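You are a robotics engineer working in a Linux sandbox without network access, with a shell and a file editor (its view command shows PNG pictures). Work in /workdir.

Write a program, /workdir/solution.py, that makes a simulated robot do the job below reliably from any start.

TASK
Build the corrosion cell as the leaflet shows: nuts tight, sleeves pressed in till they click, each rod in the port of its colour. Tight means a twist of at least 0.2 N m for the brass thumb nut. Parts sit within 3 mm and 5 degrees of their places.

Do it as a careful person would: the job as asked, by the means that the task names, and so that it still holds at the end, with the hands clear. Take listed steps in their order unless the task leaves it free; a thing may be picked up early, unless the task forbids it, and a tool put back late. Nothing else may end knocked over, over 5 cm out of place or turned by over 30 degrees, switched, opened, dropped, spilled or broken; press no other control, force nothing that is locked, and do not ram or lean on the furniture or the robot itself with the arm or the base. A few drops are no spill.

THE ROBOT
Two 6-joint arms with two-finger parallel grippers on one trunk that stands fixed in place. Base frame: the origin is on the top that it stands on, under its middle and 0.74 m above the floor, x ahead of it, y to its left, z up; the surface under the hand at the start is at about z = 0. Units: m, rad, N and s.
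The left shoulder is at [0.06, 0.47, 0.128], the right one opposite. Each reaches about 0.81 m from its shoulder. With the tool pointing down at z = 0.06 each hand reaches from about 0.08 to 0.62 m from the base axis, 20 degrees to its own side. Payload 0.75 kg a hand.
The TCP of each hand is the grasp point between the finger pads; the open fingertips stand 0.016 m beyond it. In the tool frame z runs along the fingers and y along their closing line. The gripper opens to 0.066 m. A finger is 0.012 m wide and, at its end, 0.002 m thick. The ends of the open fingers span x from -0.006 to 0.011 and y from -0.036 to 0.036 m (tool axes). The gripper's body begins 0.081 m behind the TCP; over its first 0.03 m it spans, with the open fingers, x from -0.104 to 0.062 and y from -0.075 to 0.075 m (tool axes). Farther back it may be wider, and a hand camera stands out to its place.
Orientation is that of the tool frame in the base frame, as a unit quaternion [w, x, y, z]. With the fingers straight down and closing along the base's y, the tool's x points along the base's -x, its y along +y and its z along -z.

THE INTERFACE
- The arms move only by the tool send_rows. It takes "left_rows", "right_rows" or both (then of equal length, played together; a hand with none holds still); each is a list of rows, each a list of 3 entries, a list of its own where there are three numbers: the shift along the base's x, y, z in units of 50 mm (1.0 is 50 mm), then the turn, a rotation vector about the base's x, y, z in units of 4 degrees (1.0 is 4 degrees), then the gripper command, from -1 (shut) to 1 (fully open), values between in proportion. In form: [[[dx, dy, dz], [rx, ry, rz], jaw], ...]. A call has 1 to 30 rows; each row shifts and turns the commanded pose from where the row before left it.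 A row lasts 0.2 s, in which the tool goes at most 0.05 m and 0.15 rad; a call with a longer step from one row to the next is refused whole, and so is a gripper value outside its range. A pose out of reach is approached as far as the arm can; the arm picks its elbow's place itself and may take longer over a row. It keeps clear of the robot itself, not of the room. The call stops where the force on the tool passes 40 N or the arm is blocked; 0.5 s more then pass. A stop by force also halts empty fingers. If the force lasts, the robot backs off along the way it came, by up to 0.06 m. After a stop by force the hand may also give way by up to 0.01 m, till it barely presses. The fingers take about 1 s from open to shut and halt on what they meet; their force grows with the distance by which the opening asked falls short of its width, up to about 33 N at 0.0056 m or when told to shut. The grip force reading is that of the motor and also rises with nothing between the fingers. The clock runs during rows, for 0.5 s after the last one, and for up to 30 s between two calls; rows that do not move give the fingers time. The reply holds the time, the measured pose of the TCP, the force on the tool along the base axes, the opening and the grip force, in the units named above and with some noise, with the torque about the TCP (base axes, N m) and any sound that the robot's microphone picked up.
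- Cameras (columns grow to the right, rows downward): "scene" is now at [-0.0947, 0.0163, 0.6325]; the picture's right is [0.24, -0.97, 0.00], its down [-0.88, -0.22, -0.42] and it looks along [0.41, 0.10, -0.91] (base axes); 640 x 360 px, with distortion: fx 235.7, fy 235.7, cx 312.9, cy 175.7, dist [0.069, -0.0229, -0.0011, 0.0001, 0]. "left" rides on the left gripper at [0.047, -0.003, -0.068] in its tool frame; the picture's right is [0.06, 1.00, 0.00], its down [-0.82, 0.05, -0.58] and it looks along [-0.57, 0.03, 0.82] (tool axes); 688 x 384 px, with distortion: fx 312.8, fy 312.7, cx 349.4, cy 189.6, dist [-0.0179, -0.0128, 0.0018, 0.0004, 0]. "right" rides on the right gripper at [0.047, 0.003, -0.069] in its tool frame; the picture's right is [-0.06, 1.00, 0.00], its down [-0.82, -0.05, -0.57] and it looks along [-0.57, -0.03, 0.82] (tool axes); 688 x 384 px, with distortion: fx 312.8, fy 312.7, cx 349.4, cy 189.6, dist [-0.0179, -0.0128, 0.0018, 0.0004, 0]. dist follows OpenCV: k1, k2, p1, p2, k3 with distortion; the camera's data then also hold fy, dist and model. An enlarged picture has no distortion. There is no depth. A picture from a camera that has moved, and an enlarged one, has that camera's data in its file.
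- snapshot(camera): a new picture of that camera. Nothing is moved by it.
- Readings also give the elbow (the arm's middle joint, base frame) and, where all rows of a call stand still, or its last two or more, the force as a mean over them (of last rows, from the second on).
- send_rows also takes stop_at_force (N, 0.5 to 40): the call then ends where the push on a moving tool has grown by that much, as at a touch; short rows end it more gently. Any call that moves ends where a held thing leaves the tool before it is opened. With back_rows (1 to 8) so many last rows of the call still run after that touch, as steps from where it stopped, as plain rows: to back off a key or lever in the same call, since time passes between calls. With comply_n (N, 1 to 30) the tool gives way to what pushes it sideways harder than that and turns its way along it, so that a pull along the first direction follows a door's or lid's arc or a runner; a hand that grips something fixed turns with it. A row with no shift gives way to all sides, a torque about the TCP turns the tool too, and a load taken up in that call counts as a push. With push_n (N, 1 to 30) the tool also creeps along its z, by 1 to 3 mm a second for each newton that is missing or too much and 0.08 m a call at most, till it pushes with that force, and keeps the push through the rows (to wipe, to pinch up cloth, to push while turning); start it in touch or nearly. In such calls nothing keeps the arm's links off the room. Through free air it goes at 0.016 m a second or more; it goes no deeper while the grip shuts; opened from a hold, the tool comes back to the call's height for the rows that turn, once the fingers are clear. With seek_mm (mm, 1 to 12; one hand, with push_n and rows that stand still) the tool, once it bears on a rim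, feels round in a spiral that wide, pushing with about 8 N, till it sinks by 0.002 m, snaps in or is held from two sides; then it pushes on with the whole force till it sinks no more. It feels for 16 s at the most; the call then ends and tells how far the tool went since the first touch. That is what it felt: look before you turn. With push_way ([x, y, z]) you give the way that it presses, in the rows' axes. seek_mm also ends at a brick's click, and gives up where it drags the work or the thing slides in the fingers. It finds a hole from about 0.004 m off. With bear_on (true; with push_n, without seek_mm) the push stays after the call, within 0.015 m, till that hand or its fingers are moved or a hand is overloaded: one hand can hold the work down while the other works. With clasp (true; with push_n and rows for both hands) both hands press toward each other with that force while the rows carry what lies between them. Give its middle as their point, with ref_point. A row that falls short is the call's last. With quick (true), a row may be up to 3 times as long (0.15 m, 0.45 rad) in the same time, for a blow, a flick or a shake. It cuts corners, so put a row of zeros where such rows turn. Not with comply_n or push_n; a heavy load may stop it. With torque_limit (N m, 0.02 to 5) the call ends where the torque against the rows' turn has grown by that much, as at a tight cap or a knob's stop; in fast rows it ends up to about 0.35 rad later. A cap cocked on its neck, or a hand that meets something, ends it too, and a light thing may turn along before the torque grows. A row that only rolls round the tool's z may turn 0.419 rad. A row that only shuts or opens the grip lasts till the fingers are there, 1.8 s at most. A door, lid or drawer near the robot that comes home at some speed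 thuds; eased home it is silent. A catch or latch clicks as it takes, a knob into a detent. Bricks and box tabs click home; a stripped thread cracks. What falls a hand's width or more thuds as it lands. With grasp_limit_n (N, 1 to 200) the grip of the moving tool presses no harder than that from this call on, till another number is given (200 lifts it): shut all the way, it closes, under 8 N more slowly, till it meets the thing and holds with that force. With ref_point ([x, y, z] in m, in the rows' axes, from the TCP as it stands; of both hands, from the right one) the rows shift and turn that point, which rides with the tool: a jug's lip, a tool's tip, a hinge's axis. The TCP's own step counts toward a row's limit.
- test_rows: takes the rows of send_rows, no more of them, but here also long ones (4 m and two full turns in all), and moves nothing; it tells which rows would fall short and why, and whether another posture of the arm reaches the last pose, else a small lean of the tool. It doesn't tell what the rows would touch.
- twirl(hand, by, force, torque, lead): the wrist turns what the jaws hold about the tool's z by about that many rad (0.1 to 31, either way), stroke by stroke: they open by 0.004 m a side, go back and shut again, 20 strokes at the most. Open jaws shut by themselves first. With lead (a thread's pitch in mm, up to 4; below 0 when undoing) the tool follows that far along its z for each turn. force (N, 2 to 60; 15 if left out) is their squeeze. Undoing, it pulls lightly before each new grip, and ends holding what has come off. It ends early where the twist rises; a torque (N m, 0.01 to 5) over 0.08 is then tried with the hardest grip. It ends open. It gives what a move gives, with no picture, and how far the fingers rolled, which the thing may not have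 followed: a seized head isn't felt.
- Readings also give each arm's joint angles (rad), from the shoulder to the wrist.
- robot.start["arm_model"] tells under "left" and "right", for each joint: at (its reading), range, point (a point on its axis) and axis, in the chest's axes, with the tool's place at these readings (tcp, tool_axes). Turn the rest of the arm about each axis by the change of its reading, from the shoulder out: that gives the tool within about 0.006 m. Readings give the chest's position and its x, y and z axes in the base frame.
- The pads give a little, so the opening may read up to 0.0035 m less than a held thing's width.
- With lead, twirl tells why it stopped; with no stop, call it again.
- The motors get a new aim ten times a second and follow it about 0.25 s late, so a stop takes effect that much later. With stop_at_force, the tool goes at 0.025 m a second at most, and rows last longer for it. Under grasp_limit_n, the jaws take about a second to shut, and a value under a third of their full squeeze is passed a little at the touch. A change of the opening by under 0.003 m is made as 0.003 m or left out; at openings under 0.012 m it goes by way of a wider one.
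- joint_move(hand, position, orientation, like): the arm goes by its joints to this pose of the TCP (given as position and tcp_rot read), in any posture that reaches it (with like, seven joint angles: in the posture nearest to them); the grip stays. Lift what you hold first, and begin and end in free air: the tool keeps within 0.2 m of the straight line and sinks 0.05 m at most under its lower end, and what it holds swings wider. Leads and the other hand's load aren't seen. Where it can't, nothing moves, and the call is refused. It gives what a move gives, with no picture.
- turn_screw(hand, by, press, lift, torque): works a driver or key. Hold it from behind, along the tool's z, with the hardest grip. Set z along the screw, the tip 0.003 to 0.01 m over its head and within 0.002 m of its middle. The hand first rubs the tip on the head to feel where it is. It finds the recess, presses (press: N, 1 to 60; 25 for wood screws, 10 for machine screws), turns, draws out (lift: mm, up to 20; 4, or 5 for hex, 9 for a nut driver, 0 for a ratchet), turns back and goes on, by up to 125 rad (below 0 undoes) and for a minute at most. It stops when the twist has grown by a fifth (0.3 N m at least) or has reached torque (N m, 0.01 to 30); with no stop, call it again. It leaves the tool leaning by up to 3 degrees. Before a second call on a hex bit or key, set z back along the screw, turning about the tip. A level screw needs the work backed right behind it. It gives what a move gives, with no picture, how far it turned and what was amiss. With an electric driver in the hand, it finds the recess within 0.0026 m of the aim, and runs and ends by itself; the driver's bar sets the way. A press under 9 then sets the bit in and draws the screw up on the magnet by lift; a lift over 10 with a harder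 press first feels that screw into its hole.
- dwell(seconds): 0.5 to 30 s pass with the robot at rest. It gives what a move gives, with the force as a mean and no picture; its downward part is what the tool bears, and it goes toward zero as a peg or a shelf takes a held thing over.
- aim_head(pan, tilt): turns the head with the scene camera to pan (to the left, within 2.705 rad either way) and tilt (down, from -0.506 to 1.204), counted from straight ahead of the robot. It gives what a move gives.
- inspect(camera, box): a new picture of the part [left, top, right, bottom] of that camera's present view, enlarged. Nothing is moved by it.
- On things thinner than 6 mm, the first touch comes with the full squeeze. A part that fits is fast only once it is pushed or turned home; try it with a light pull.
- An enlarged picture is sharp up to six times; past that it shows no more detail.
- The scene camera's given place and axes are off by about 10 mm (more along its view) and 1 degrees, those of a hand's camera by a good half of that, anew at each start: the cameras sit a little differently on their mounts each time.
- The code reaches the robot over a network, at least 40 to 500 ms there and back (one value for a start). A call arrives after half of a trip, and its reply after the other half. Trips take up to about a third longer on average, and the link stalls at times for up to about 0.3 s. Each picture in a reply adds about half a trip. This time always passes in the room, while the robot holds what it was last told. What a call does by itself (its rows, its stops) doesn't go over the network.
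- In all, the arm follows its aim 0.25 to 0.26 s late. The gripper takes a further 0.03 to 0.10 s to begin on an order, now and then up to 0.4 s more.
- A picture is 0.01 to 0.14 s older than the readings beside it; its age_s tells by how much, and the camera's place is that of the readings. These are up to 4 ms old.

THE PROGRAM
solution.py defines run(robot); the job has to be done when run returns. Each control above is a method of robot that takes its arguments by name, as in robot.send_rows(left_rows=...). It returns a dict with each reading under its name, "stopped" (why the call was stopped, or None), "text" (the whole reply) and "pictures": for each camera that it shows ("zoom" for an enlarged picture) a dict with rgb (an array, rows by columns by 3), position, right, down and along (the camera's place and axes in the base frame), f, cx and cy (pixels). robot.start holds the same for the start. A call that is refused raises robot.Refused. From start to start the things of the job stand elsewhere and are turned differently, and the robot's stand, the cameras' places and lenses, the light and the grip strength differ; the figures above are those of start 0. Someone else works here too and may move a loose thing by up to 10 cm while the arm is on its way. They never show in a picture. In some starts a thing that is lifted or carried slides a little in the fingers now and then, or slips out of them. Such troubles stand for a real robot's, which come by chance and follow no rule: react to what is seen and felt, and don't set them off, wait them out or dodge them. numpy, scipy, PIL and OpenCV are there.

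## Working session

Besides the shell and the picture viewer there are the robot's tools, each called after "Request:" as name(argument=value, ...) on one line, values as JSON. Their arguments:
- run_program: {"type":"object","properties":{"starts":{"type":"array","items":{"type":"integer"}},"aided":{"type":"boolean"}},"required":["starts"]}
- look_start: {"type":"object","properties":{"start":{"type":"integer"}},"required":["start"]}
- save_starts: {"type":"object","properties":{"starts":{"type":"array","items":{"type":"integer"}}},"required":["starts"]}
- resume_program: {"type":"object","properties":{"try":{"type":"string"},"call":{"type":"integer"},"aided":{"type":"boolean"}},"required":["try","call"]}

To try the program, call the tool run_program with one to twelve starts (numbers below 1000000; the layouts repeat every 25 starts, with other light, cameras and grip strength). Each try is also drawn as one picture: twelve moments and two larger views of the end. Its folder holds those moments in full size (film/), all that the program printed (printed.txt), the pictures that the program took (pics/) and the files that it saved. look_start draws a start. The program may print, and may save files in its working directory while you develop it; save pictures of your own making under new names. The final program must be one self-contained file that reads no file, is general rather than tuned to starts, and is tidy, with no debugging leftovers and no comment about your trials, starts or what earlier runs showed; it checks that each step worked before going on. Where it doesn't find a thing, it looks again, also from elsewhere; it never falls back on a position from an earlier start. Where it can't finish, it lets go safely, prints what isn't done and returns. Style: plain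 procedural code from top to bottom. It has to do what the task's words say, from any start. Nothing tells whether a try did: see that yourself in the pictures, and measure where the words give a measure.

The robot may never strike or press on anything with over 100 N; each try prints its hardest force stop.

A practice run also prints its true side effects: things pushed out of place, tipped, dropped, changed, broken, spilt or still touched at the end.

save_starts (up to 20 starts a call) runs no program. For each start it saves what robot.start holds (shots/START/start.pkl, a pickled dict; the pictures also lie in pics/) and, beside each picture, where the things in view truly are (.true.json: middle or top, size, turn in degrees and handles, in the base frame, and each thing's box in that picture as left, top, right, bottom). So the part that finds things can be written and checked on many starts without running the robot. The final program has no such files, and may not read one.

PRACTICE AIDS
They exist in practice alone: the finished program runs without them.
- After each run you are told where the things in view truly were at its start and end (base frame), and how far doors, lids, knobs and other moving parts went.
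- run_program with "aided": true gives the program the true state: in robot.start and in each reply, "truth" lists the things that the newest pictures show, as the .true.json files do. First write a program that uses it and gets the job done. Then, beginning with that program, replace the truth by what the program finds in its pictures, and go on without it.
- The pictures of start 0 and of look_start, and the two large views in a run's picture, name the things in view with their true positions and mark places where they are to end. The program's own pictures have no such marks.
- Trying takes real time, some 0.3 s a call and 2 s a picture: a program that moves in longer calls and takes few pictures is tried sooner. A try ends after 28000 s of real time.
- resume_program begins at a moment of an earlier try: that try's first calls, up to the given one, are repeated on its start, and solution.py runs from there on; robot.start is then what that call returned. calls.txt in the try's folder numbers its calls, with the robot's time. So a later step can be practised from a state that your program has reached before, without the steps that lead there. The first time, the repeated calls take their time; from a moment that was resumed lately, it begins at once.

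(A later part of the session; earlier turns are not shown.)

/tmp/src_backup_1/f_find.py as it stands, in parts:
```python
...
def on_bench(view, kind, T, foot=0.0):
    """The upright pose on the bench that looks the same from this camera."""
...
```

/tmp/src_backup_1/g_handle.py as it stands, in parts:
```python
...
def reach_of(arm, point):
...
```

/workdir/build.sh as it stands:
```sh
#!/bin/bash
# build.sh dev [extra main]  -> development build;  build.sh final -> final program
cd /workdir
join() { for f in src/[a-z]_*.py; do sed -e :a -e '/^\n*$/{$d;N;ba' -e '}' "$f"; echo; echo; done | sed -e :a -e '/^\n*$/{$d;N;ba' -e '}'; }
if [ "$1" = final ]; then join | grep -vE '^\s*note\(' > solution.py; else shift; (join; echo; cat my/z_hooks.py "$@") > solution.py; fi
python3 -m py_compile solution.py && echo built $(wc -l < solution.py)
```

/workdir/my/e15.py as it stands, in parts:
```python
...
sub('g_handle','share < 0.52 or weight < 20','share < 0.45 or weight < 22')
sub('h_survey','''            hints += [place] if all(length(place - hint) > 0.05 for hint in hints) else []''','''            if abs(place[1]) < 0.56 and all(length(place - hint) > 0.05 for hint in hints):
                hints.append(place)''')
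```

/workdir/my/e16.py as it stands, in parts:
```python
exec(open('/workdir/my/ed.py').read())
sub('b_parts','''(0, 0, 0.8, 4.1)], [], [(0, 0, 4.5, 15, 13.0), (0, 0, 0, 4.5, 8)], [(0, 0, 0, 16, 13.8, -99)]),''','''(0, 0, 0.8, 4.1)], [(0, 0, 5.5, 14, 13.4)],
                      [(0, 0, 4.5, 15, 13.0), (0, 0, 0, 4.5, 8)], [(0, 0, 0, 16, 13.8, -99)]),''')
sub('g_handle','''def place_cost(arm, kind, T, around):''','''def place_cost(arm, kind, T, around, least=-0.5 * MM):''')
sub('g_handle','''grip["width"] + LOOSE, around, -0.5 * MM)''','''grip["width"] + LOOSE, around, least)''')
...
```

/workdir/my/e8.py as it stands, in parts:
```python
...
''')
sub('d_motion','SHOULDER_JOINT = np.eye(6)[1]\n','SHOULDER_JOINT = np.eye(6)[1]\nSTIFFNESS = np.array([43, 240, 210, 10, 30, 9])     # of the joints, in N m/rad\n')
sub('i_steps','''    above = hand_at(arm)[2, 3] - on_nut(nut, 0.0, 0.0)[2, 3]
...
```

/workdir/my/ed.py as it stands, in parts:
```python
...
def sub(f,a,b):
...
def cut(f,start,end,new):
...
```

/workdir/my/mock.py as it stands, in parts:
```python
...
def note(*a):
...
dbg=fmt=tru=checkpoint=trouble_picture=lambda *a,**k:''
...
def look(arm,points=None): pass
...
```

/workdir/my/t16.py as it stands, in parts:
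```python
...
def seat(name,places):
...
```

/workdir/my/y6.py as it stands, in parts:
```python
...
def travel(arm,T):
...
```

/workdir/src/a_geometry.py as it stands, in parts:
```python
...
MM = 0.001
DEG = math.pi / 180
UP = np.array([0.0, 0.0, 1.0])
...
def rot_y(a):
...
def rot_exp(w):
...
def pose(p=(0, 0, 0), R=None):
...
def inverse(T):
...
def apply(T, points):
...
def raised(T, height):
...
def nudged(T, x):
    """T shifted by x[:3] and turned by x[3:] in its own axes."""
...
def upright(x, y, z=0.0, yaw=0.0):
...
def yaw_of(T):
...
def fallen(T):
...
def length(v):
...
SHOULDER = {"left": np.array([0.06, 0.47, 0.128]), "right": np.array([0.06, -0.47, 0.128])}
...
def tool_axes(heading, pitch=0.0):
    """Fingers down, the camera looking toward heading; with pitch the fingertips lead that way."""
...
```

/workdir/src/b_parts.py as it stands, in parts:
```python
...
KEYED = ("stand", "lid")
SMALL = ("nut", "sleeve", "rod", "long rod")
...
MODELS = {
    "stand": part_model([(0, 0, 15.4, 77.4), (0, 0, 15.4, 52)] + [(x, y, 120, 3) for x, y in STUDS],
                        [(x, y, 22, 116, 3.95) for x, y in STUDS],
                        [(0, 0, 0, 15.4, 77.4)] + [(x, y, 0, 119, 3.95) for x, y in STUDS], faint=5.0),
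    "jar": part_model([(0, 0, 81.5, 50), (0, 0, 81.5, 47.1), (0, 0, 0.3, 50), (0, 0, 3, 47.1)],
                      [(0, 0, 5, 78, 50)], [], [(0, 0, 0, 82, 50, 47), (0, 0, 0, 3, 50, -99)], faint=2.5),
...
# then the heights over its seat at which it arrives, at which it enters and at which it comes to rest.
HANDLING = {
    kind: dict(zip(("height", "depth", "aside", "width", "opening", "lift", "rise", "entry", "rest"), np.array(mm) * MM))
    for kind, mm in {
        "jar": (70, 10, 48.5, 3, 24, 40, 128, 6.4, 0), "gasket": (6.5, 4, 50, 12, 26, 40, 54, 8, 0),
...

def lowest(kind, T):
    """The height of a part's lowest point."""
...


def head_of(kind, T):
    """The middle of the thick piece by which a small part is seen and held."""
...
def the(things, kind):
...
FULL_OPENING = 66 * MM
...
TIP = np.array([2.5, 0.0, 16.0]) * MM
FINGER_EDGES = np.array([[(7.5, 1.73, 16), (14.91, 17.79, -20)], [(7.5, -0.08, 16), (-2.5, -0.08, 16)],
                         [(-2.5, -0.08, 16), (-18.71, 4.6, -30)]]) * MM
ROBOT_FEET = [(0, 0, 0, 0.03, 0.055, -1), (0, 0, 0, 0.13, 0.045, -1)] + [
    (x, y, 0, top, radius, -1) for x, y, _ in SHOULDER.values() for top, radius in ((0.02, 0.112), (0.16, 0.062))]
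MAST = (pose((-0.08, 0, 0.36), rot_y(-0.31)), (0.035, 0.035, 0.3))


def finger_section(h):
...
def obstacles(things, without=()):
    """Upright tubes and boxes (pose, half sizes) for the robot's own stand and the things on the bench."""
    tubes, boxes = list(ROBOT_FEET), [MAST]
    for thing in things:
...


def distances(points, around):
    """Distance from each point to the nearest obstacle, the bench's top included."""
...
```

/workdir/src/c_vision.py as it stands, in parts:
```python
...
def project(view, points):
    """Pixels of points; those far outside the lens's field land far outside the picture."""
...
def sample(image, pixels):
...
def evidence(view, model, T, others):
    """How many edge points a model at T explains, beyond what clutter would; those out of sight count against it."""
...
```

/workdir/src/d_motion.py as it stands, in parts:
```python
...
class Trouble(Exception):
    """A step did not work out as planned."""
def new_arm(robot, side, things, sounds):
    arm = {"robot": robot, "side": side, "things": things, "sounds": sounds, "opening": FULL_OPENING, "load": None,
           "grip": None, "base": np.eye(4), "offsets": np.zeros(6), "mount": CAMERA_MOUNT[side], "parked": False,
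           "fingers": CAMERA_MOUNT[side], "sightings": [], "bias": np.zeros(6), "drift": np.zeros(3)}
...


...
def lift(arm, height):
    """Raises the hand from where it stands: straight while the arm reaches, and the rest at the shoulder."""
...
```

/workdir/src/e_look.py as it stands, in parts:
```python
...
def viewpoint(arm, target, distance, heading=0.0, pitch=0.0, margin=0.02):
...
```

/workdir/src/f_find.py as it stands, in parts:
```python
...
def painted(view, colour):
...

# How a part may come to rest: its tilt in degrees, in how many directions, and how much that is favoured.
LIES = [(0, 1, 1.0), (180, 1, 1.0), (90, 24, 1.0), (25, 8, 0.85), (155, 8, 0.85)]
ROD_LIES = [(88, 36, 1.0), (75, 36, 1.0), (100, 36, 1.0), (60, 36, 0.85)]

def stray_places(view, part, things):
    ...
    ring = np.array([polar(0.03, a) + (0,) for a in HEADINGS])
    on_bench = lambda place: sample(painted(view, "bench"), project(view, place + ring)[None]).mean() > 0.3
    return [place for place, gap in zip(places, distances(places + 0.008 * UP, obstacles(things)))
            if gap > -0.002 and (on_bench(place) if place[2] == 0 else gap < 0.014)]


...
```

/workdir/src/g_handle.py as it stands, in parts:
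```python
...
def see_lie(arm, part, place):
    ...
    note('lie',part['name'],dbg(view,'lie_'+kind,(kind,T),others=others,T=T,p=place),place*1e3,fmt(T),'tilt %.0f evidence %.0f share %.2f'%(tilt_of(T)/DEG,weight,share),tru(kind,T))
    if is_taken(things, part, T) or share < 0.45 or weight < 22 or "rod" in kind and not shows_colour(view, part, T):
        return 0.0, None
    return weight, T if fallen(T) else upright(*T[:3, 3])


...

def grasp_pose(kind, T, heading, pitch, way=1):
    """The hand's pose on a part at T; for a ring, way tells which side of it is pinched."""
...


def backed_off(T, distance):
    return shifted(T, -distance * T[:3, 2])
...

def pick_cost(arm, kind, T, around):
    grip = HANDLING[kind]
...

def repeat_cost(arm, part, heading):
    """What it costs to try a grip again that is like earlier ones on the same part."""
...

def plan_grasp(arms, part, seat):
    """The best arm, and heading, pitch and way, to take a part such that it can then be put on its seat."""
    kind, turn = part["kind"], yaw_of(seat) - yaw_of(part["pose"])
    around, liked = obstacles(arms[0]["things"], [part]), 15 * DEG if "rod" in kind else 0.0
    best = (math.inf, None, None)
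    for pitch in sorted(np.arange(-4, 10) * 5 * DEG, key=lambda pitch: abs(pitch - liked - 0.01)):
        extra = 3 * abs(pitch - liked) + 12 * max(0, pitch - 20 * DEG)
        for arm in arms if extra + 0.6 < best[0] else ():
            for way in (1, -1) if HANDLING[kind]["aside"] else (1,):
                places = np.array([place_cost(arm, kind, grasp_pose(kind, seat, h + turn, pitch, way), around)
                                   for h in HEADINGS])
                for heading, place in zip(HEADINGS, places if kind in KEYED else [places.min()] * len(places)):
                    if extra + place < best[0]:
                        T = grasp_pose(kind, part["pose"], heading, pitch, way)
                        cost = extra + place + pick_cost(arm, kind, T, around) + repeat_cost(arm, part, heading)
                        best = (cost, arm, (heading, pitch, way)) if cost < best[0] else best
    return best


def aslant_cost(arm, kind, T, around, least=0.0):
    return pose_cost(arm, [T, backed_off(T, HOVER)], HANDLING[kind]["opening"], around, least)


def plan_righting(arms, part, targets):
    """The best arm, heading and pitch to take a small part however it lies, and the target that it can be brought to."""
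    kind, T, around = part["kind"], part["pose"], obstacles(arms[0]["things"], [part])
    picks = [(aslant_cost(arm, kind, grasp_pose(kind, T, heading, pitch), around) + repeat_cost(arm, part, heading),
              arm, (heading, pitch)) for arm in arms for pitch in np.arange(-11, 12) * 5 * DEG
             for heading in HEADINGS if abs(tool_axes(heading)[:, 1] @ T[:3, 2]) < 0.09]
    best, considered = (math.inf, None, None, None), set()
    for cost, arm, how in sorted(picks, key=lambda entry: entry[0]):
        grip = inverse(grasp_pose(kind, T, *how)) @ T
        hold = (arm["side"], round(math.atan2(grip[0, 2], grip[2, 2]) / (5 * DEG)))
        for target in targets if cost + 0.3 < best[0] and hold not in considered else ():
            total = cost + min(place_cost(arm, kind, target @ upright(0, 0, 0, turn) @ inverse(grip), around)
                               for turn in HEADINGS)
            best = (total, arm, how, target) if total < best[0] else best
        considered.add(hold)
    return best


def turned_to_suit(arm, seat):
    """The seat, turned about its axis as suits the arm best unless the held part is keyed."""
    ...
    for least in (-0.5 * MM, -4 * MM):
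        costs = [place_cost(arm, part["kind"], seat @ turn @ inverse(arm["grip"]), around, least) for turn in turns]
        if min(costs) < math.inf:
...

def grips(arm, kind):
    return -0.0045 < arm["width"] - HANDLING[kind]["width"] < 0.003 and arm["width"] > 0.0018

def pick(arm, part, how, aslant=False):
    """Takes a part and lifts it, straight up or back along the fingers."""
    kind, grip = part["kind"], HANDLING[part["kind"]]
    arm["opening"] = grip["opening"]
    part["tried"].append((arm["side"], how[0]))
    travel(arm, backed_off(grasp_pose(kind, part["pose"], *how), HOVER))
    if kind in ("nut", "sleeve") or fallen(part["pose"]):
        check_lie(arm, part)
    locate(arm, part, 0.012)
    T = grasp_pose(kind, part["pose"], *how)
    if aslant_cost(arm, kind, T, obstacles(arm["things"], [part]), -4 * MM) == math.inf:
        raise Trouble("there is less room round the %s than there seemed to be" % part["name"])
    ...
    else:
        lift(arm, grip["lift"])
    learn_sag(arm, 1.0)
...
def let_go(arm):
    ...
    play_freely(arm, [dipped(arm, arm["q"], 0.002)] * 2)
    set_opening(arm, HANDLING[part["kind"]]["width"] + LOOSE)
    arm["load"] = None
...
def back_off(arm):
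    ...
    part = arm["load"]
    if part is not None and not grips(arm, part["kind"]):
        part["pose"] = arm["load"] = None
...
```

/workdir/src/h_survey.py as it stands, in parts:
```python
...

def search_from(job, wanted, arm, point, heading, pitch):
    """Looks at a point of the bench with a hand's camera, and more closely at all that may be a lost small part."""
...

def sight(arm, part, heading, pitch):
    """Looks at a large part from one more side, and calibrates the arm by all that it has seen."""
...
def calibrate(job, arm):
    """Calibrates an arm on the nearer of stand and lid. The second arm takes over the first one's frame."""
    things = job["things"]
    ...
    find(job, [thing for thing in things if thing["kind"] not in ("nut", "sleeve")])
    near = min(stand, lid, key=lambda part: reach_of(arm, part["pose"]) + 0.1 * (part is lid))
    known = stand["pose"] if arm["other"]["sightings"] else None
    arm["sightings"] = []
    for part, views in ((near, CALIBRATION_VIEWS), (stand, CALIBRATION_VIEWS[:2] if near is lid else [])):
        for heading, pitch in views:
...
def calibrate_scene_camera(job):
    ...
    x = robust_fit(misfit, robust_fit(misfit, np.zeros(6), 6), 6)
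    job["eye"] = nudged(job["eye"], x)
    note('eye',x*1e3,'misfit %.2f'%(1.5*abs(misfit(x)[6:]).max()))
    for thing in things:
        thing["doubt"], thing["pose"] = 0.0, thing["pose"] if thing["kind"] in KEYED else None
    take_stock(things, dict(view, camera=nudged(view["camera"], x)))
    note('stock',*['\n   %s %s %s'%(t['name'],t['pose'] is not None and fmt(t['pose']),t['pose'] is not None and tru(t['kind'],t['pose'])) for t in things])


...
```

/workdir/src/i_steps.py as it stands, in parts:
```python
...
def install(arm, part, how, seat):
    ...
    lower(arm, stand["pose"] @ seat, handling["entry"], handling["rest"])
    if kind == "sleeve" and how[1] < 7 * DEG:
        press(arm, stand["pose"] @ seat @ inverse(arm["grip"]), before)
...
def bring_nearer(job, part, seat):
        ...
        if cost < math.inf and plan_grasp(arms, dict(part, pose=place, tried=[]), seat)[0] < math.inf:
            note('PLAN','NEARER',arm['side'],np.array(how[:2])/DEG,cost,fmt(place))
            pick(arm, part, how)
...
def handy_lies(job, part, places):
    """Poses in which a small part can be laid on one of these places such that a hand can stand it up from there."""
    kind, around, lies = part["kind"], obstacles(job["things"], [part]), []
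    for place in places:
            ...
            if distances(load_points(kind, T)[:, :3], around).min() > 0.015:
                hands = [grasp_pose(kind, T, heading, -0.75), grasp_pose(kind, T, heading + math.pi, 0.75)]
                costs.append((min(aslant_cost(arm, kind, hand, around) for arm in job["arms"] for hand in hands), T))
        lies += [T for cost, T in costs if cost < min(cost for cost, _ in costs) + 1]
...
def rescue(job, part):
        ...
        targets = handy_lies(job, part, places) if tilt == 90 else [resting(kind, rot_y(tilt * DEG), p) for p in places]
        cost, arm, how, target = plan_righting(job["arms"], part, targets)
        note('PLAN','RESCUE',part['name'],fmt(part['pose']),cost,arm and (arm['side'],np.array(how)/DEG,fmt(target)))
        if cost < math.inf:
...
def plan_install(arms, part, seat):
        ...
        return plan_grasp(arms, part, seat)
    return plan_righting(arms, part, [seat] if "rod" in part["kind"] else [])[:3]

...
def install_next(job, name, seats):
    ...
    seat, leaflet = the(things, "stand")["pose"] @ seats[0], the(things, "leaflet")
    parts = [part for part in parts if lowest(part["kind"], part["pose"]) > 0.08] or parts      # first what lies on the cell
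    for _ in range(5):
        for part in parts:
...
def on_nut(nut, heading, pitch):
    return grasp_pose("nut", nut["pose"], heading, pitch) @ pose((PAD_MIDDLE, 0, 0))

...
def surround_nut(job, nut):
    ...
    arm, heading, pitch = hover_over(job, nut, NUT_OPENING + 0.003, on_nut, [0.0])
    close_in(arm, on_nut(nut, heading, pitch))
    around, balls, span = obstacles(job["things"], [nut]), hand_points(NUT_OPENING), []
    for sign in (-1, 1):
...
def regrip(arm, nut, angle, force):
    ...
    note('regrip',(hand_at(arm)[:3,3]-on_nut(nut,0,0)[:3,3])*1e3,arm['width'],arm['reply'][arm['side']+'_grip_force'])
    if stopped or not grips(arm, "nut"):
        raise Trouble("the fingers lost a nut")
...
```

View /workdir/my/a.png

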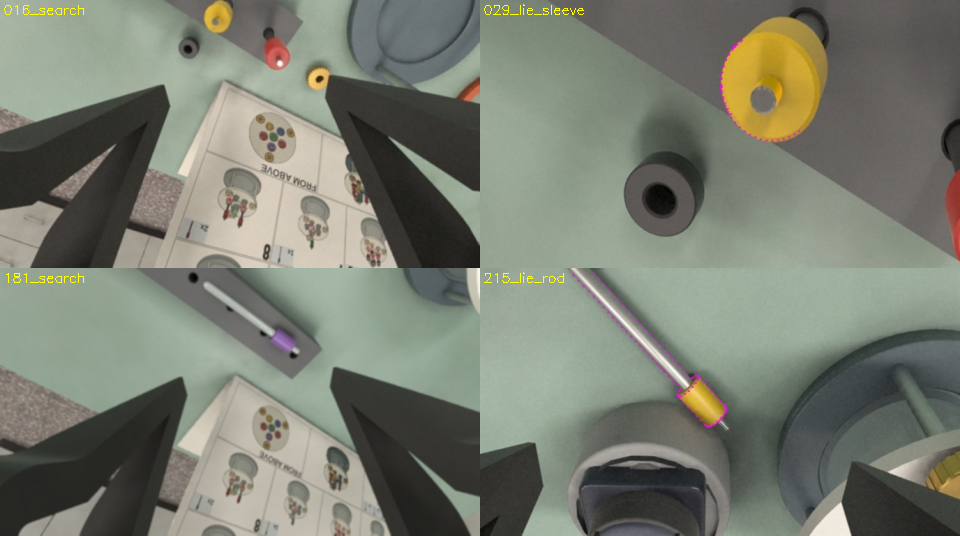

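View /workdir/my/b.png

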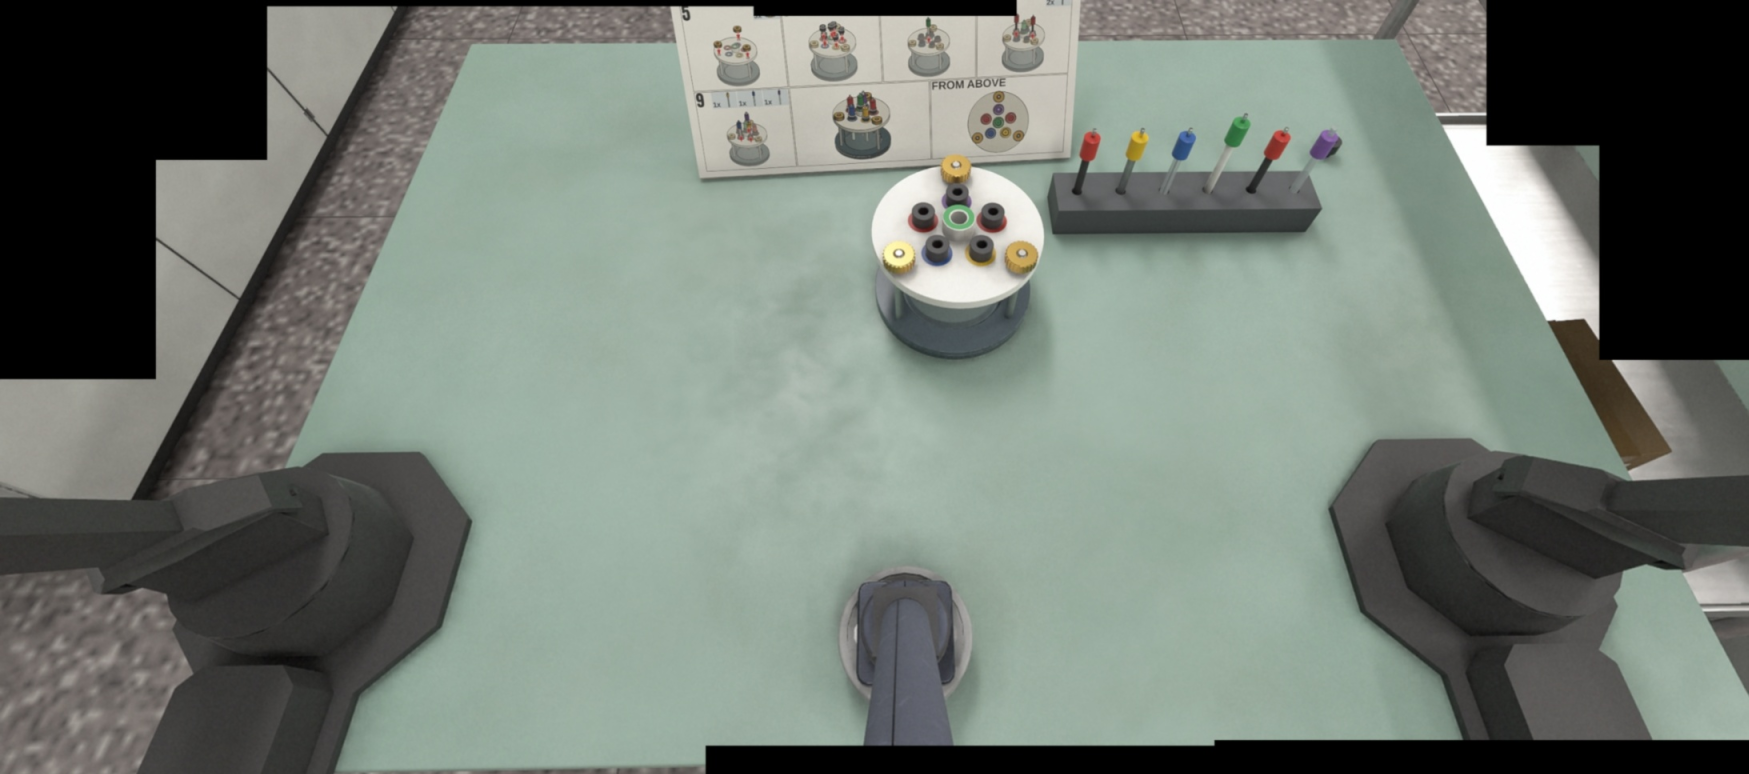

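```bash
cd /workdir && for d in runs/0[23]*; do [ -f $d/log.txt ] || continue; awk -v d=$d '/PLAN|STEP/{last=$0} /closed /{closed=NR} /   >.*held thing left|slipped out/{match($0,/row [0-9]+/); split(last,a," "); print d, a[3],a[4], substr($0,RSTART,RLENGTH), "lines since grip", NR-closed}' $d/log.txt; done; echo; for d in runs/0[23]*; do [ -f $d/log.txt ] && echo $d $(grep -c '^\[.*closed 0' $d/log.txt); done | awk '{n++; s+=$2} END{print n" runs", s" picks"}'
```

```text
runs/022_start13   row 7 lines since grip 59
runs/028_start1 tighten [] row 4 lines since grip 14
runs/032_start5 nut right row 6 lines since grip 1
runs/033_start10 nut right row 8 lines since grip 2
runs/033_start12 gasket left row 5 lines since grip 2
runs/033_start12 nut right row 6 lines since grip 1
runs/038_start34 nut right row 5 lines since grip 1
runs/038_start34 nut left row 5 lines since grip 1
runs/038_start41 gasket left row 6 lines since grip 1
runs/038_start41 nut right row 10 lines since grip 2

61 runs 638 picks
```

```bash
cd /workdir && grep -h ' lie ' runs/03[678]*/log.txt | awk '{k=$3; if($4=="rod")k="rod"; for(i=1;i<=NF;i++){if($i=="evidence")e=$(i+1); if($i=="share")s=$(i+1)}; if(e>=12 && e<60) print k, e, s, (index($0,"TRUE")?"T":"-")}' | sort -k1,1 -k2,2n | awk '{printf "%s:%s/%s%s ", $1,$2,$3,$4} END{print ""}'; echo; for d in runs/038*; do echo $d $(grep -h '^\[[0-9|]*\] eye' $d/log.txt | cut -d']' -f2-) $(grep -c 'sight left.*' $d/log.txt); done; for d in runs/033*; do echo $d $(grep -h '^\[[0-9|]*\] eye' $d/log.txt | cut -d']' -f2-) $(grep -c 'sight left.*' $d/log.txt); done
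```

```text
nut:12/0.64- nut:15/0.46- nut:15/0.59- nut:15/0.60- nut:16/0.60- nut:18/0.46- nut:36/0.54- nut:38/0.56- nut:47/0.67T nut:55/0.71T nut:58/0.91T nut:59/0.71- rod:12/0.66- rod:15/0.65- rod:17/0.64- rod:20/0.66- rod:22/0.67- rod:25/0.70T rod:26/0.63- rod:27/0.69T rod:27/0.73- rod:28/0.71- rod:29/0.74T rod:30/0.73- rod:31/0.72- rod:31/0.73- rod:32/0.74- rod:32/0.74- rod:32/0.76- rod:33/0.73- rod:33/0.74- rod:33/0.75- rod:37/0.73T rod:38/0.74- rod:42/0.83- rod:43/0.82- rod:43/0.87- rod:44/0.84- rod:45/0.89- rod:45/0.91- rod:46/0.81- rod:46/0.83- rod:46/0.85- rod:48/0.84- rod:48/0.86- rod:48/0.95- rod:49/0.86- rod:49/0.86- rod:49/0.87- rod:50/0.86- rod:50/0.86- rod:50/0.87- rod:50/0.92- rod:51/0.96- rod:53/0.89- rod:53/0.91- rod:54/0.96- rod:55/0.85- rod:56/0.83- rod:56/0.93- sleeve:12/0.57- sleeve:12/0.73- sleeve:12/0.76- sleeve:13/0.55- sleeve:13/0.66T sleeve:15/0.50- sleeve:15/0.77- sleeve:16/0.55- sleeve:16/0.60- sleeve:18/0.41- sleeve:19/0.57- sleeve:19/0.59- sleeve:19/0.73- sleeve:20/0.51- sleeve:21/0.53- sleeve:22/0.63- sleeve:22/0.84- sleeve:24/0.61- sleeve:24/0.84- sleeve:25/0.89- sleeve:27/0.85- sleeve:27/0.91- sleeve:28/0.88- sleeve:28/0.94- sleeve:29/0.88- sleeve:38/0.64T sleeve:39/0.58T sleeve:48/0.67T sleeve:51/0.65T sleeve:51/0.73- sleeve:54/0.68T sleeve:58/0.66- sleeve:59/0.68T 

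runs/038_start25 eye [ -6.5 13.58 -14.79 -7.78 -22.07 -21.25] misfit 1.08 7
runs/038_start27 eye [ 6.42 -14.52 10.05 -8.03 -8.73 13.18] misfit 0.35 7
runs/038_start28 eye [-10.71 38.63 0.06 31.45 8.22 30.25] misfit 9.96 5
runs/038_start29 eye [ 13.9 -13.1 5.22 -1.12 8.68 -14.46] misfit 0.51 7
runs/038_start30 eye [ -0.94 -5.92 -1.79 -8.35 -0.36 -18. ] misfit 0.31 7
runs/038_start33 eye [ -2.58 -5.25 13.44 10.67 -11.71 -8.92] misfit 0.24 7
runs/038_start34 eye [18.59 -2.31 1.78 1.71 20.4 3. ] misfit 0.81 7
runs/038_start35 eye [ -2.97 -3.28 15.09 8.48 -18.2 9.99] misfit 0.24 7
runs/038_start40 eye [ 1.94 1.84 -8.86 -6.14 14.77 17.85] misfit 0.67 7
runs/038_start41 eye [ -5.87 -15.27 11.88 8.04 3.33 31.16] misfit 0.42 7
runs/038_start57 eye [ -6.87 3.19 -2.34 4.22 7.42 -13.42] misfit 1.00 7
runs/038_start61 eye [ -4.14 -11.47 4.52 4.44 -17.85 -7.98] misfit 1.26 7
runs/033_start10 eye [-9.48 4.46 17.13 7.78 18.94 -4.35] misfit 0.65 7
runs/033_start12 eye [-7.13 1.4 -9.13 -8.27 -4.98 0.14] misfit 0.63 7
runs/033_start14 eye [ 3.68 -7.24 3.36 -1.71 6.93 9.05] misfit 0.76 7
runs/033_start15 eye [ 7.91 -4.53 -3.16 -1.26 2.29 9.04] misfit 0.51 7
runs/033_start17 eye [ 8.25 10.19 -10.92 -6.93 2.42 1.85] misfit 0.38 7
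runs/033_start26 eye [ -1.51 -3.69 -0.19 -13.07 -16.92 -1.3 ] misfit 0.32 7
runs/033_start32 35
runs/033_start36 35
runs/033_start38 eye [ 0.67 11.14 2.5 4.85 18.89 12.34] misfit 0.36 7
runs/033_start44 eye [-10.06 5.15 0.63 4.46 -3.16 -12.24] misfit 0.44 7
runs/033_start6 eye [ -1.84 -6.03 3.74 -3.65 10.13 -19.19] misfit 0.33 7
runs/033_start8 eye [ -2.28 -1.19 0.59 -4.69 -0.21 -18.46] misfit 0.52 7
```

```bash
cd /workdir && cat my/ed.py && cat > my/e17.py <<'EOF'
exec(open('/workdir/my/ed.py').read())
# ---- holds
sub('b_parts','''HANDLING = {
    kind: dict(zip(("height", "depth", "aside", "width", "opening", "lift", "rise", "entry", "rest"), np.array(mm) * MM))
    for kind, mm in {''','''SIZES = ("height", "depth", "aside", "width", "opening", "lift", "rise", "entry", "rest")
HANDLING = {
    kind: dict(zip(SIZES, np.array(mm) * MM), kind=kind, lengthwise=False, cost=0.0) for kind, mm in {''')
sub('b_parts','''def lowest(kind, T):''','''def usual_holds(kind):
    """How a part is held to be put on its seat; a ring may be pinched by its near or its far side."""
    hold = HANDLING[kind]
    return [hold, dict(hold, aside=-hold["aside"])] if hold["aside"] else [hold]


def other_holds(kind):
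    """How else a small part may be held to be moved: a rod by its shaft, the others by their ends."""
    hold, top = dict(HANDLING[kind], cost=1.5), MODELS[kind]["top"]
    if "rod" in kind:
        return [dict(hold, height=height, depth=0.004, width=0.008, opening=0.022) for height in (0.07, 0.045, 0.02)]
    return [dict(hold, height=top / 2, depth=0.007, width=top, opening=top + 0.014, lengthwise=True)]


def lowest(kind, T):''')
sub('b_parts','''MAST = (pose((-0.08, 0, 0.36), rot_y(-0.31)), (0.035, 0.035, 0.3))
''','''MAST = (pose((-0.08, 0, 0.36), rot_y(-0.31)), (0.035, 0.035, 0.3))
SURROUNDINGS = [(pose(middle), (1.0, 1.0, 0.25)) for middle in ((0, 1.64, 0), (0, -1.64, 0), (-1.18, 0, 0))]
''')
sub('b_parts','''    """Upright tubes and boxes (pose, half sizes) for the robot's own stand and the things on the bench."""
    tubes, boxes = list(ROBOT_FEET), [MAST]''','''    """Upright tubes and boxes (pose, half sizes) for the robot, the things on the bench and what may stand beside it."""
    tubes, boxes = list(ROBOT_FEET), [MAST] + SURROUNDINGS''')
cut('g_handle','def grasp_pose(','def backed_off(','''def grasp_pose(T, hold, heading, pitch):
    """The pose of a hand that has this hold on a part at T."""
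    R, axis = tool_axes(heading, pitch), T[:3, 2]
    if fallen(T):
        R = rot_exp(np.cross(axis, R[:, 1]) * (axis @ R[:, 1]) * (-1 if hold["lengthwise"] else 1)) @ R
    pinch = apply(T, (0, 0, hold["height"])) + hold["aside"] * R[:, 1]
    hand = pose(pinch - R @ (PAD_MIDDLE, 0, TIP[2] - hold["depth"]), R)
    tips = apply(hand, FINGER_EDGES[1])[:, 2].min()
    return raised(hand, max(0.0, lowest(hold["kind"], T) + 2 * MM - tips)) if hold["kind"] in SMALL else hand


''')
cut('g_handle','def pick_cost(','def repeat_cost(','''def pick_cost(arm, hold, T, around):
    return pose_cost(arm, [T, backed_off(T, HOVER), raised(T, hold["lift"])], hold["opening"], around)


def place_cost(arm, hold, T, around, least=-0.5 * MM):
    askew = abs(T[2, 1])
    if T[2, 2] > -0.35 or askew > 0.2:
        return math.inf
    return 5 * askew + pose_cost(arm, [T, raised(T, hold["rise"])], hold["width"] + LOOSE, around, least)


''')
cut('g_handle','def plan_grasp(','def turned_to_suit(','''def plan_grasp(arms, part, seat):
    """The best arm, and hold, heading and pitch, to take a part such that it can then be put on its seat."""
    kind, turn = part["kind"], yaw_of(seat) - yaw_of(part["pose"])
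    around, liked = obstacles(arms[0]["things"], [part]), 15 * DEG if "rod" in kind else 0.0
    best = (math.inf, None, None)
    for pitch in sorted(np.arange(-4, 10) * 5 * DEG, key=lambda pitch: abs(pitch - liked - 0.01)):
        extra = 3 * abs(pitch - liked) + 12 * max(0, pitch - 20 * DEG)
        for arm in arms if extra + 0.6 < best[0] else ():
            for hold in usual_holds(kind):
                places = [place_cost(arm, hold, grasp_pose(seat, hold, h + turn, pitch), around) for h in HEADINGS]
                for heading, place in zip(HEADINGS, places if kind in KEYED else [min(places)] * len(places)):
                    if extra + place < best[0]:
                        T = grasp_pose(part["pose"], hold, heading, pitch)
                        cost = extra + place + pick_cost(arm, hold, T, around) + repeat_cost(arm, part, heading)
                        best = (cost, arm, (hold, heading, pitch)) if cost < best[0] else best
    return best


def aslant_cost(arm, hold, T, around, least=0.0):
    return hold["cost"] + pose_cost(arm, [T, backed_off(T, HOVER)], hold["opening"], around, least)


def plan_righting(arms, part, targets, holds):
    """The best arm, and hold, heading and pitch, to take a part however it lies, and the target to bring it to."""
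    T, around = part["pose"], obstacles(arms[0]["things"], [part])
    along = abs(np.array([tool_axes(heading)[:, 1] for heading in HEADINGS]) @ T[:3, 2])
    hows = [(hold, heading, pitch) for hold in holds for pitch in np.arange(-11, 12) * 5 * DEG
            for heading in HEADINGS[along > 0.98 if hold["lengthwise"] else along < 0.09]]
    picks = [(aslant_cost(arm, how[0], grasp_pose(T, *how), around) + repeat_cost(arm, part, how[1]), arm, how)
             for arm in arms for how in hows]
    best, considered = (math.inf, None, None, None), set()
    for cost, arm, how in sorted(picks, key=lambda entry: entry[0]):
        grip = inverse(grasp_pose(T, *how)) @ T
        manner = (arm["side"], how[0]["height"], round(math.atan2(grip[0, 2], grip[2, 2]) / (5 * DEG)))
        for target in targets if cost + 0.3 < best[0] and manner not in considered else ():
            total = cost + min(place_cost(arm, how[0], target @ upright(0, 0, 0, turn) @ inverse(grip), around)
                               for turn in HEADINGS)
            best = (total, arm, how, target) if total < best[0] else best
        considered.add(manner)
    return best


''')
sub('g_handle','''place_cost(arm, part["kind"], seat @ turn''','''place_cost(arm, arm["hold"], seat @ turn''')
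sub('g_handle','''def grips(arm, kind):
    return -0.0045 < arm["width"] - HANDLING[kind]["width"] < 0.003 and arm["width"] > 0.0018''','''def grips(arm):
    return -0.0045 < arm["width"] - arm["hold"]["width"] < 0.003 and arm["width"] > 0.0018''')
sub('g_handle','''    kind, grip = part["kind"], HANDLING[part["kind"]]
    arm["opening"] = grip["opening"]
    part["tried"].append((arm["side"], how[0]))
    travel(arm, backed_off(grasp_pose(kind, part["pose"], *how), HOVER))
    if kind in''','''    hold, heading, _ = how
    arm["hold"], arm["opening"] = hold, hold["opening"]
    part["tried"].append((arm["side"], heading))
    travel(arm, backed_off(grasp_pose(part["pose"], *how), HOVER))
    if part["kind"] in''')
sub('g_handle','''    T = grasp_pose(kind, part["pose"], *how)
    if aslant_cost(arm, kind, T,''','''    T = grasp_pose(part["pose"], *how)
    if aslant_cost(arm, hold, T,''')
s=open('/workdir/src/g_handle.py').read().replace('grips(arm, kind)','grips(arm)').replace('grips(arm, part["kind"])','grips(arm)').replace('lift(arm, grip["lift"])','lift(arm, hold["lift"])').replace('HANDLING[part["kind"]][','arm["hold"][')
open('/workdir/src/g_handle.py','w').write(s)
sub('d_motion','''"grip": None, "base"''','''"hold": None, "grip": None, "base"''')
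s=open('/workdir/src/i_steps.py').read().replace('grips(arm, "nut")','grips(arm)').replace('np.array(how[:2])','np.array(how[1:])').replace('np.array(how)/DEG','how[0]["height"],np.array(how[1:])/DEG')
open('/workdir/src/i_steps.py','w').write(s)
sub('i_steps','how[1] < 7 * DEG','how[2] < 7 * DEG')
sub('i_steps','''grasp_pose("nut", nut["pose"], heading, pitch)''','''grasp_pose(nut["pose"], HANDLING["nut"], heading, pitch)''')
sub('i_steps','''    close_in(arm, on_nut(nut, heading, pitch))
''','''    arm["hold"] = HANDLING["nut"]
    close_in(arm, on_nut(nut, heading, pitch))
''')
sub('i_steps','''    kind, around, lies = part["kind"], obstacles''','''    kind, hold, around, lies = part["kind"], HANDLING[part["kind"]], obstacles''')
sub('i_steps','''[grasp_pose(kind, T, heading, -0.75), grasp_pose(kind, T, heading + math.pi, 0.75)]
                costs.append((min(aslant_cost(arm, kind,''','''[grasp_pose(T, hold, heading, -0.75), grasp_pose(T, hold, heading + math.pi, 0.75)]
                costs.append((min(aslant_cost(arm, hold,''')
sub('i_steps','''plan_righting(job["arms"], part, targets)''','''plan_righting(job["arms"], part, targets, usual_holds(kind) + other_holds(kind))''')
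sub('i_steps','''    return plan_righting(arms, part, [seat] if "rod" in part["kind"] else [])[:3]''','''    return plan_righting(arms, part, [seat], usual_holds(part["kind"]) if "rod" in part["kind"] else [])[:3]''')
sub('i_steps','''    parts = [part for part in parts if lowest(part["kind"], part["pose"]) > 0.08] or parts      # first what lies on the cell
''','''    on_the_cell = [part for part in parts if lowest(part["kind"], part["pose"]) > 0.08]
    parts = on_the_cell or parts
''')
# ---- calibration
sub('h_survey','''    """Calibrates an arm on the nearer of stand and lid. The second arm takes over the first one's frame."""''','''    """Calibrates an arm on the stand and, if that is on its side, the lid. The second arm takes over the first's frame."""''')
sub('h_survey','''    near = min(stand, lid, key=lambda part: reach_of(arm, part["pose"]) + 0.1 * (part is lid))
''','''    marks = [stand, lid] if nearest_arm(job, lid["pose"][:3, 3]) is arm else [stand]
    marks.sort(key=lambda part: reach_of(arm, part["pose"]) + 0.1 * (part is lid))
''')
sub('h_survey','''in ((near, CALIBRATION_VIEWS), (stand, CALIBRATION_VIEWS[:2] if near is lid else [])):''','''in zip(marks, (CALIBRATION_VIEWS, CALIBRATION_VIEWS[:2])):''')
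sub('h_survey','''    job["eye"] = nudged(job["eye"], x)
    note('eye',x*1e3,'misfit %.2f'%(1.5*abs(misfit(x)[6:]).max()))
''','''    note('eye',x*1e3,'misfit %.2f'%(1.5*abs(misfit(x)[6:]).max()))
    if abs(misfit(x)[6:]).max() > 3:
        the(things, "lid")["pose"] = None
        raise Trouble("the scene camera and the hands' cameras do not agree")
    job["eye"] = nudged(job["eye"], x)
''')
# ---- search
cut('h_survey','def search_from(','def sight(','''def search_from(job, lost, arm, point, heading, pitch):
    """Looks at a point of the bench with a hand's camera, and more closely at all that may be a lost small part.

    Returns the leads to small parts: the evidence, the name and the pose.
    """
    things, leads = job["things"], []
    try:
        place = viewpoint(arm, point, 0.28, heading, pitch, 0.04)
    except Trouble:
        return leads
    arm["opening"] = FULL_OPENING
    travel(arm, place)
    view = look(arm)
    note('search view',point*1e3,dbg(view,'search'))
    take_stock(things, view, whole=False)
    for part in lost:
        if "rod" in part["kind"] and part["pose"] is not None:
            part["pose"] = measure(arm, part, 0.012)
    for name, part in {part["name"]: part for part in lost if part["kind"] in SMALL and part["pose"] is None}.items():
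        near = [p for p in stray_places(view, part, things) if length(p - view["camera"][:3, 3]) < 0.4]
        leads += [(weight, name, T) for weight, T in (see_lie(arm, part, p) for p in near) if T is not None]
    return leads


def follow_leads(things, lost, leads, least):
    """Gives lost parts the poses of the best leads that have at least this much evidence."""
    for weight, name, T in sorted(leads, key=lambda lead: -lead[0]):
        part = next((part for part in lost if part["name"] == name and part["pose"] is None), None)
        if part is not None and weight >= least and not is_taken(things, part, T):
            part["pose"] = T


def find(job, wanted):
    """Looks for those of the wanted things that are lost: with the scene camera, then from place to place by hand."""
    things, hints, leads = job["things"], [], []
    still_lost = lambda: [thing for thing in wanted if thing["pose"] is None]
    lost = still_lost()
    if not lost:
        return
    view = scene_view(job)
    take_stock(things, view)
    for part in lost:
        if part["kind"] in SMALL and part["pose"] is not None:
            hints.append(head_of(part["kind"], part["pose"]))
            part["pose"] = None
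    for part in lost:
        for place in stray_places(view, part, things)[:6] if part["kind"] in SMALL else ():
            hints += [place] if all(length(place - hint) > 0.05 for hint in hints) else []
    note('searching',[t['name'] for t in lost],np.array(hints).reshape(-1,3)[:,:2].round(2).tolist())
    for lookout in [(nearest_arm(job, hint), hint, 0.0, 0.0) for hint in hints] + lookouts(job):
        if still_lost():
            leads += search_from(job, still_lost(), *lookout)
            follow_leads(things, lost, leads, CLEAR_EVIDENCE)
    follow_leads(things, lost, leads, 0)
    if still_lost():
        raise Trouble("not to be found: " + ", ".join(thing["name"] for thing in still_lost()))


''')
sub('f_find','''    on_bench = lambda place: sample(painted(view, "bench"), project(view, place + ring)[None]).mean() > 0.3
    return [place for place, gap in zip(places, distances(places + 0.008 * UP, obstacles(things)))
            if gap > -0.002 and (on_bench(place) if place[2] == 0 else gap < 0.014)]''','''    on_bench = lambda place: sample(painted(view, "bench"), project(view, place + ring)[None]).mean() > 0.3
    return [place for place, gap in zip(places, distances(places + 0.008 * UP, obstacles(things)))
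            if gap > -0.002 and (on_bench(place) if place[2] == 0 else gap < 0.014)
            and abs(place[1]) < 0.585 and min(length((place - foot)[:2]) for foot in SHOULDER.values()) > 0.118]''')
sub('f_find','''

# How a part may come to rest''','''
LEAST_EVIDENCE, CLEAR_EVIDENCE = 24, 45

# How a part may come to rest''')
sub('g_handle','''    if is_taken(things, part, T) or share < 0.45 or weight < 22 or "rod" in kind and not shows_colour(view, part, T):
''','''    if "rod" in kind:
        weight *= 2 if shows_colour(view, part, T) else 0
    if is_taken(things, part, T) or share < 0.45 or weight < LEAST_EVIDENCE * (1.8 if "rod" in kind else 1):
''')
sub('z_main','tries=7','tries=10')
EOF
python3 my/e17.py && ./build.sh dev && grep -n 'grips(\|grasp_pose(\|place_cost(\|aslant_cost(' src/*.py | grep -v 'def ' | cut -c1-170 && cat my/mock.py
```

```text
import glob as _g
def _p(f): return _g.glob('/workdir/src/'+f+'*')[0]
def sub(f,a,b):
    s=open(_p(f)).read(); assert s.count(a)==1,(f,s.count(a),a); open(_p(f),'w').write(s.replace(a,b))
def cut(f,start,end,new):
    s=open(_p(f)).read(); i=s.index(start); j=len(s) if end is None else s.index(end,i); open(_p(f),'w').write(s[:i]+new+s[j:])
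built 2390
src/g_handle.py:150:                places = [place_cost(arm, hold, grasp_pose(seat, hold, h + turn, pitch), around) for h in HEADINGS]
src/g_handle.py:153:                        T = grasp_pose(part["pose"], hold, heading, pitch)
src/g_handle.py:169:    picks = [(aslant_cost(arm, how[0], grasp_pose(T, *how), around) + repeat_cost(arm, part, how[1]), arm, how)
src/g_handle.py:173:        grip = inverse(grasp_pose(T, *how)) @ T
src/g_handle.py:176:            total = cost + min(place_cost(arm, how[0], target @ upright(0, 0, 0, turn) @ inverse(grip), around)
src/g_handle.py:188:        costs = [place_cost(arm, arm["hold"], seat @ turn @ inverse(arm["grip"]), around, least) for turn in turns]
src/g_handle.py:215:    travel(arm, backed_off(grasp_pose(part["pose"], *how), HOVER))
src/g_handle.py:219:    T = grasp_pose(part["pose"], *how)
src/g_handle.py:220:    if aslant_cost(arm, hold, T, obstacles(arm["things"], [part]), -4 * MM) == math.inf:
src/g_handle.py:227:    if not grips(arm):
src/g_handle.py:235:    if not grips(arm):
src/g_handle.py:387:    if part is not None and not grips(arm):
src/i_steps.py:96:                hands = [grasp_pose(T, hold, heading, -0.75), grasp_pose(T, hold, heading + math.pi, 0.75)]
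src/i_steps.py:97:                costs.append((min(aslant_cost(arm, hold, hand, around) for arm in job["arms"] for hand in hands), T))
src/i_steps.py:234:    return grasp_pose(nut["pose"], HANDLING["nut"], heading, pitch) @ pose((PAD_MIDDLE, 0, 0))
src/i_steps.py:271:    if stopped or not grips(arm):
src/i_steps.py:282:    if not grips(arm) or stopped and "torque" not in stopped:
# kinematic mock of the whole job: python3 my/mock.py seed layouts...
src=open('/workdir/my/t15.py').read(); exec(src[:src.index('for s in [int')])
import traceback,os
LOG=[]
def note(*a):
    if a[0] in('TROUBLE','route'): LOG.append(' '.join(map(str,a[:4])))
    if a[0]=='PLAN' and a[1]=='RESCUE': LOG.append('RESCUE(%.1f %s)'%(a[4],a[5] and a[5][0][0]+'%.0f'%a[5][1][1]))
    elif a[0]=='PLAN' and (a[2] or not os.environ.get('FALL')): LOG.append('%s%s%.0f'%(a[1][0],(a[2] or 'X')[0].upper(),a[3][1] if a[2] else 0))
dbg=fmt=tru=checkpoint=trouble_picture=lambda *a,**k:''
class Refused(Exception): pass
rng=np.random.default_rng(int(sys.argv[1]))
def play(arm,path,**o):
    cmds=[arm['command']]+[command_for(arm,q) for q in path]; rows_between(cmds,arm['opening']); arm['parked']=False
    arm['aim']=np.array(path[-1]); arm['q']=arm['aim'].copy(); arm['command']=cmds[-1]; arm['force']=np.zeros(3)
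    tip=apply(hand_at(arm),TIP); near=min((t for t in arm['things'] if t['kind'] in HANDLING and t['pose'] is not None),key=lambda t:abs(apart(t['pose'],pose(tip))-HANDLING[t['kind']]['aside'])+abs(tip[2]-t['pose'][2,3]-HANDLING[t['kind']]['height']) if not fallen(t['pose']) else length(head_of(t['kind'],t['pose'])-tip)-0.005)
    arm['width']=arm['opening'] if arm['opening']>0 else HANDLING[(arm['load'] or near)['kind']]['width']
    if arm['load'] is not None and arm['opening']==0: near=arm['load']
    if 'torque_limit' in o and nut_height(near)<=1e-6: return 'torque'
    s=arm['load'] or near
    if s['kind']=='sleeve' and not s.get('snapped') and tip[2]>0.05 and abs(tip[2]-(0.117 if apart(pose(tip),the(arm['things'],'stand')['pose'])>0.015 else 0.135)-(-0.012 if arm['load'] else 0))<0.003 and apart(pose(tip),the(arm['things'],'stand')['pose'])<0.045 and (not arm['load'] or rng.random()<0.3):
        s['snapped']=True; arm['sounds'].append('snap')
def regain_command(arm): arm['sure']=True
def look(arm,points=None): pass
def see_load(arm): pass
def measure(arm,part,radius): return part['pose']
def find(job,wanted):
    if any(t['pose'] is None for t in wanted): raise SystemError
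def check_lie(arm,part): pass
_install_all=install_all
def install_all(job,name,places):
    th=job['things']; c=[t for t in th if t['name']==name]
    if os.environ.get('FALL') and c[0]['kind'] in SMALL and name not in('yellow rod','blue rod'):
        t=c[rng.integers(len(c))]; k=t['kind']; tilt=88 if 'rod' in k else rng.choice([90,180])
        for _ in range(500):
            T=resting(k,rot_z(rng.uniform(0,7))@rot_y(tilt*DEG),np.r_[t['pose'][:2,3]+polar(rng.uniform(0,0.12),rng.uniform(0,7)),0])
            if distances(load_points(k,T)[:,:3],obstacles(th,[t])).min()>0.002: t['pose']=T; break
        LOG.append('<%s %d at %.0f %.0f>'%(k,tilt,*T[:2,3]*1e3))
        saved=[(x,x['pose']) for x in c]; t1=time.time()
        try: _install_all(job,name,places)
        except SystemError:
            LOG.append('NOPLAN!!')
            for x,p in zip(c,places): x['seat']=pose(np.array(p)*MM); x['pose']=the(th,'stand')['pose']@x['seat']
        LOG.append('(%.0fs)'%(time.time()-t1))
    else: _install_all(job,name,places)
_print=print
for s in [int(a) for a in sys.argv[2:]] or range(20):
    job=layout(s); th=job['things']; job['robot'].Refused=Refused; LOG.clear(); t0=time.time()
    if the(th,'stand')['pose'] is None: continue
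    for t in [t for t in th if t['pose'] is None]:
        while t['pose'] is None:
            T=upright(rng.uniform(0.15,0.45),rng.uniform(-0.4,0.3))
            if 'rod' in t['kind']: t['pose']=the(th,'rack')['pose']@pose((0,min(RACK_SLOTS,key=lambda y:-min(apart(the(th,'rack')['pose']@pose((0,y,0)),r['pose']) for r in th if 'colour' in r and r['pose'] is not None)),0.006))
            elif distances(T[None,:3,3]+(0,0,0.01),obstacles(th))[0]>0.02+MODELS[t['kind']]['radius']: t['pose']=T
    if int(sys.argv[1]):
        movers=[t for t in th if t['kind'] in('jar','gasket','lid','nut','sleeve')]
        for t in [movers[i] for i in rng.permutation(len(movers))[:4]]:
            for _ in range(50):
                T=shifted(t['pose'],polar(rng.uniform(0.03,0.1),rng.uniform(0,7))+(0,))
                if distances(T[None,:3,3]+(0,0,0.01),obstacles(th,[t]))[0]>0.01+MODELS[t['kind']]['radius'] and T[0,3]>0.06: t['pose']=T; break
    print=lambda *a:None
    try:
        for a in job['arms']:
            a['reply']=job['robot'].start
            if hand_at(a)[2,3]<0.3: play(a,[a['aim']-SHOULDER_JOINT*0.3])
            park(a)
        build_cell(job); clear_the_hands(job); res='ok clicks %d'%clicks(job['arms'][0])
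    except Trouble as t: res='FAILED %s'%t
    _print(s,'%.0fs'%(time.time()-t0),res,*LOG,flush=True)
```

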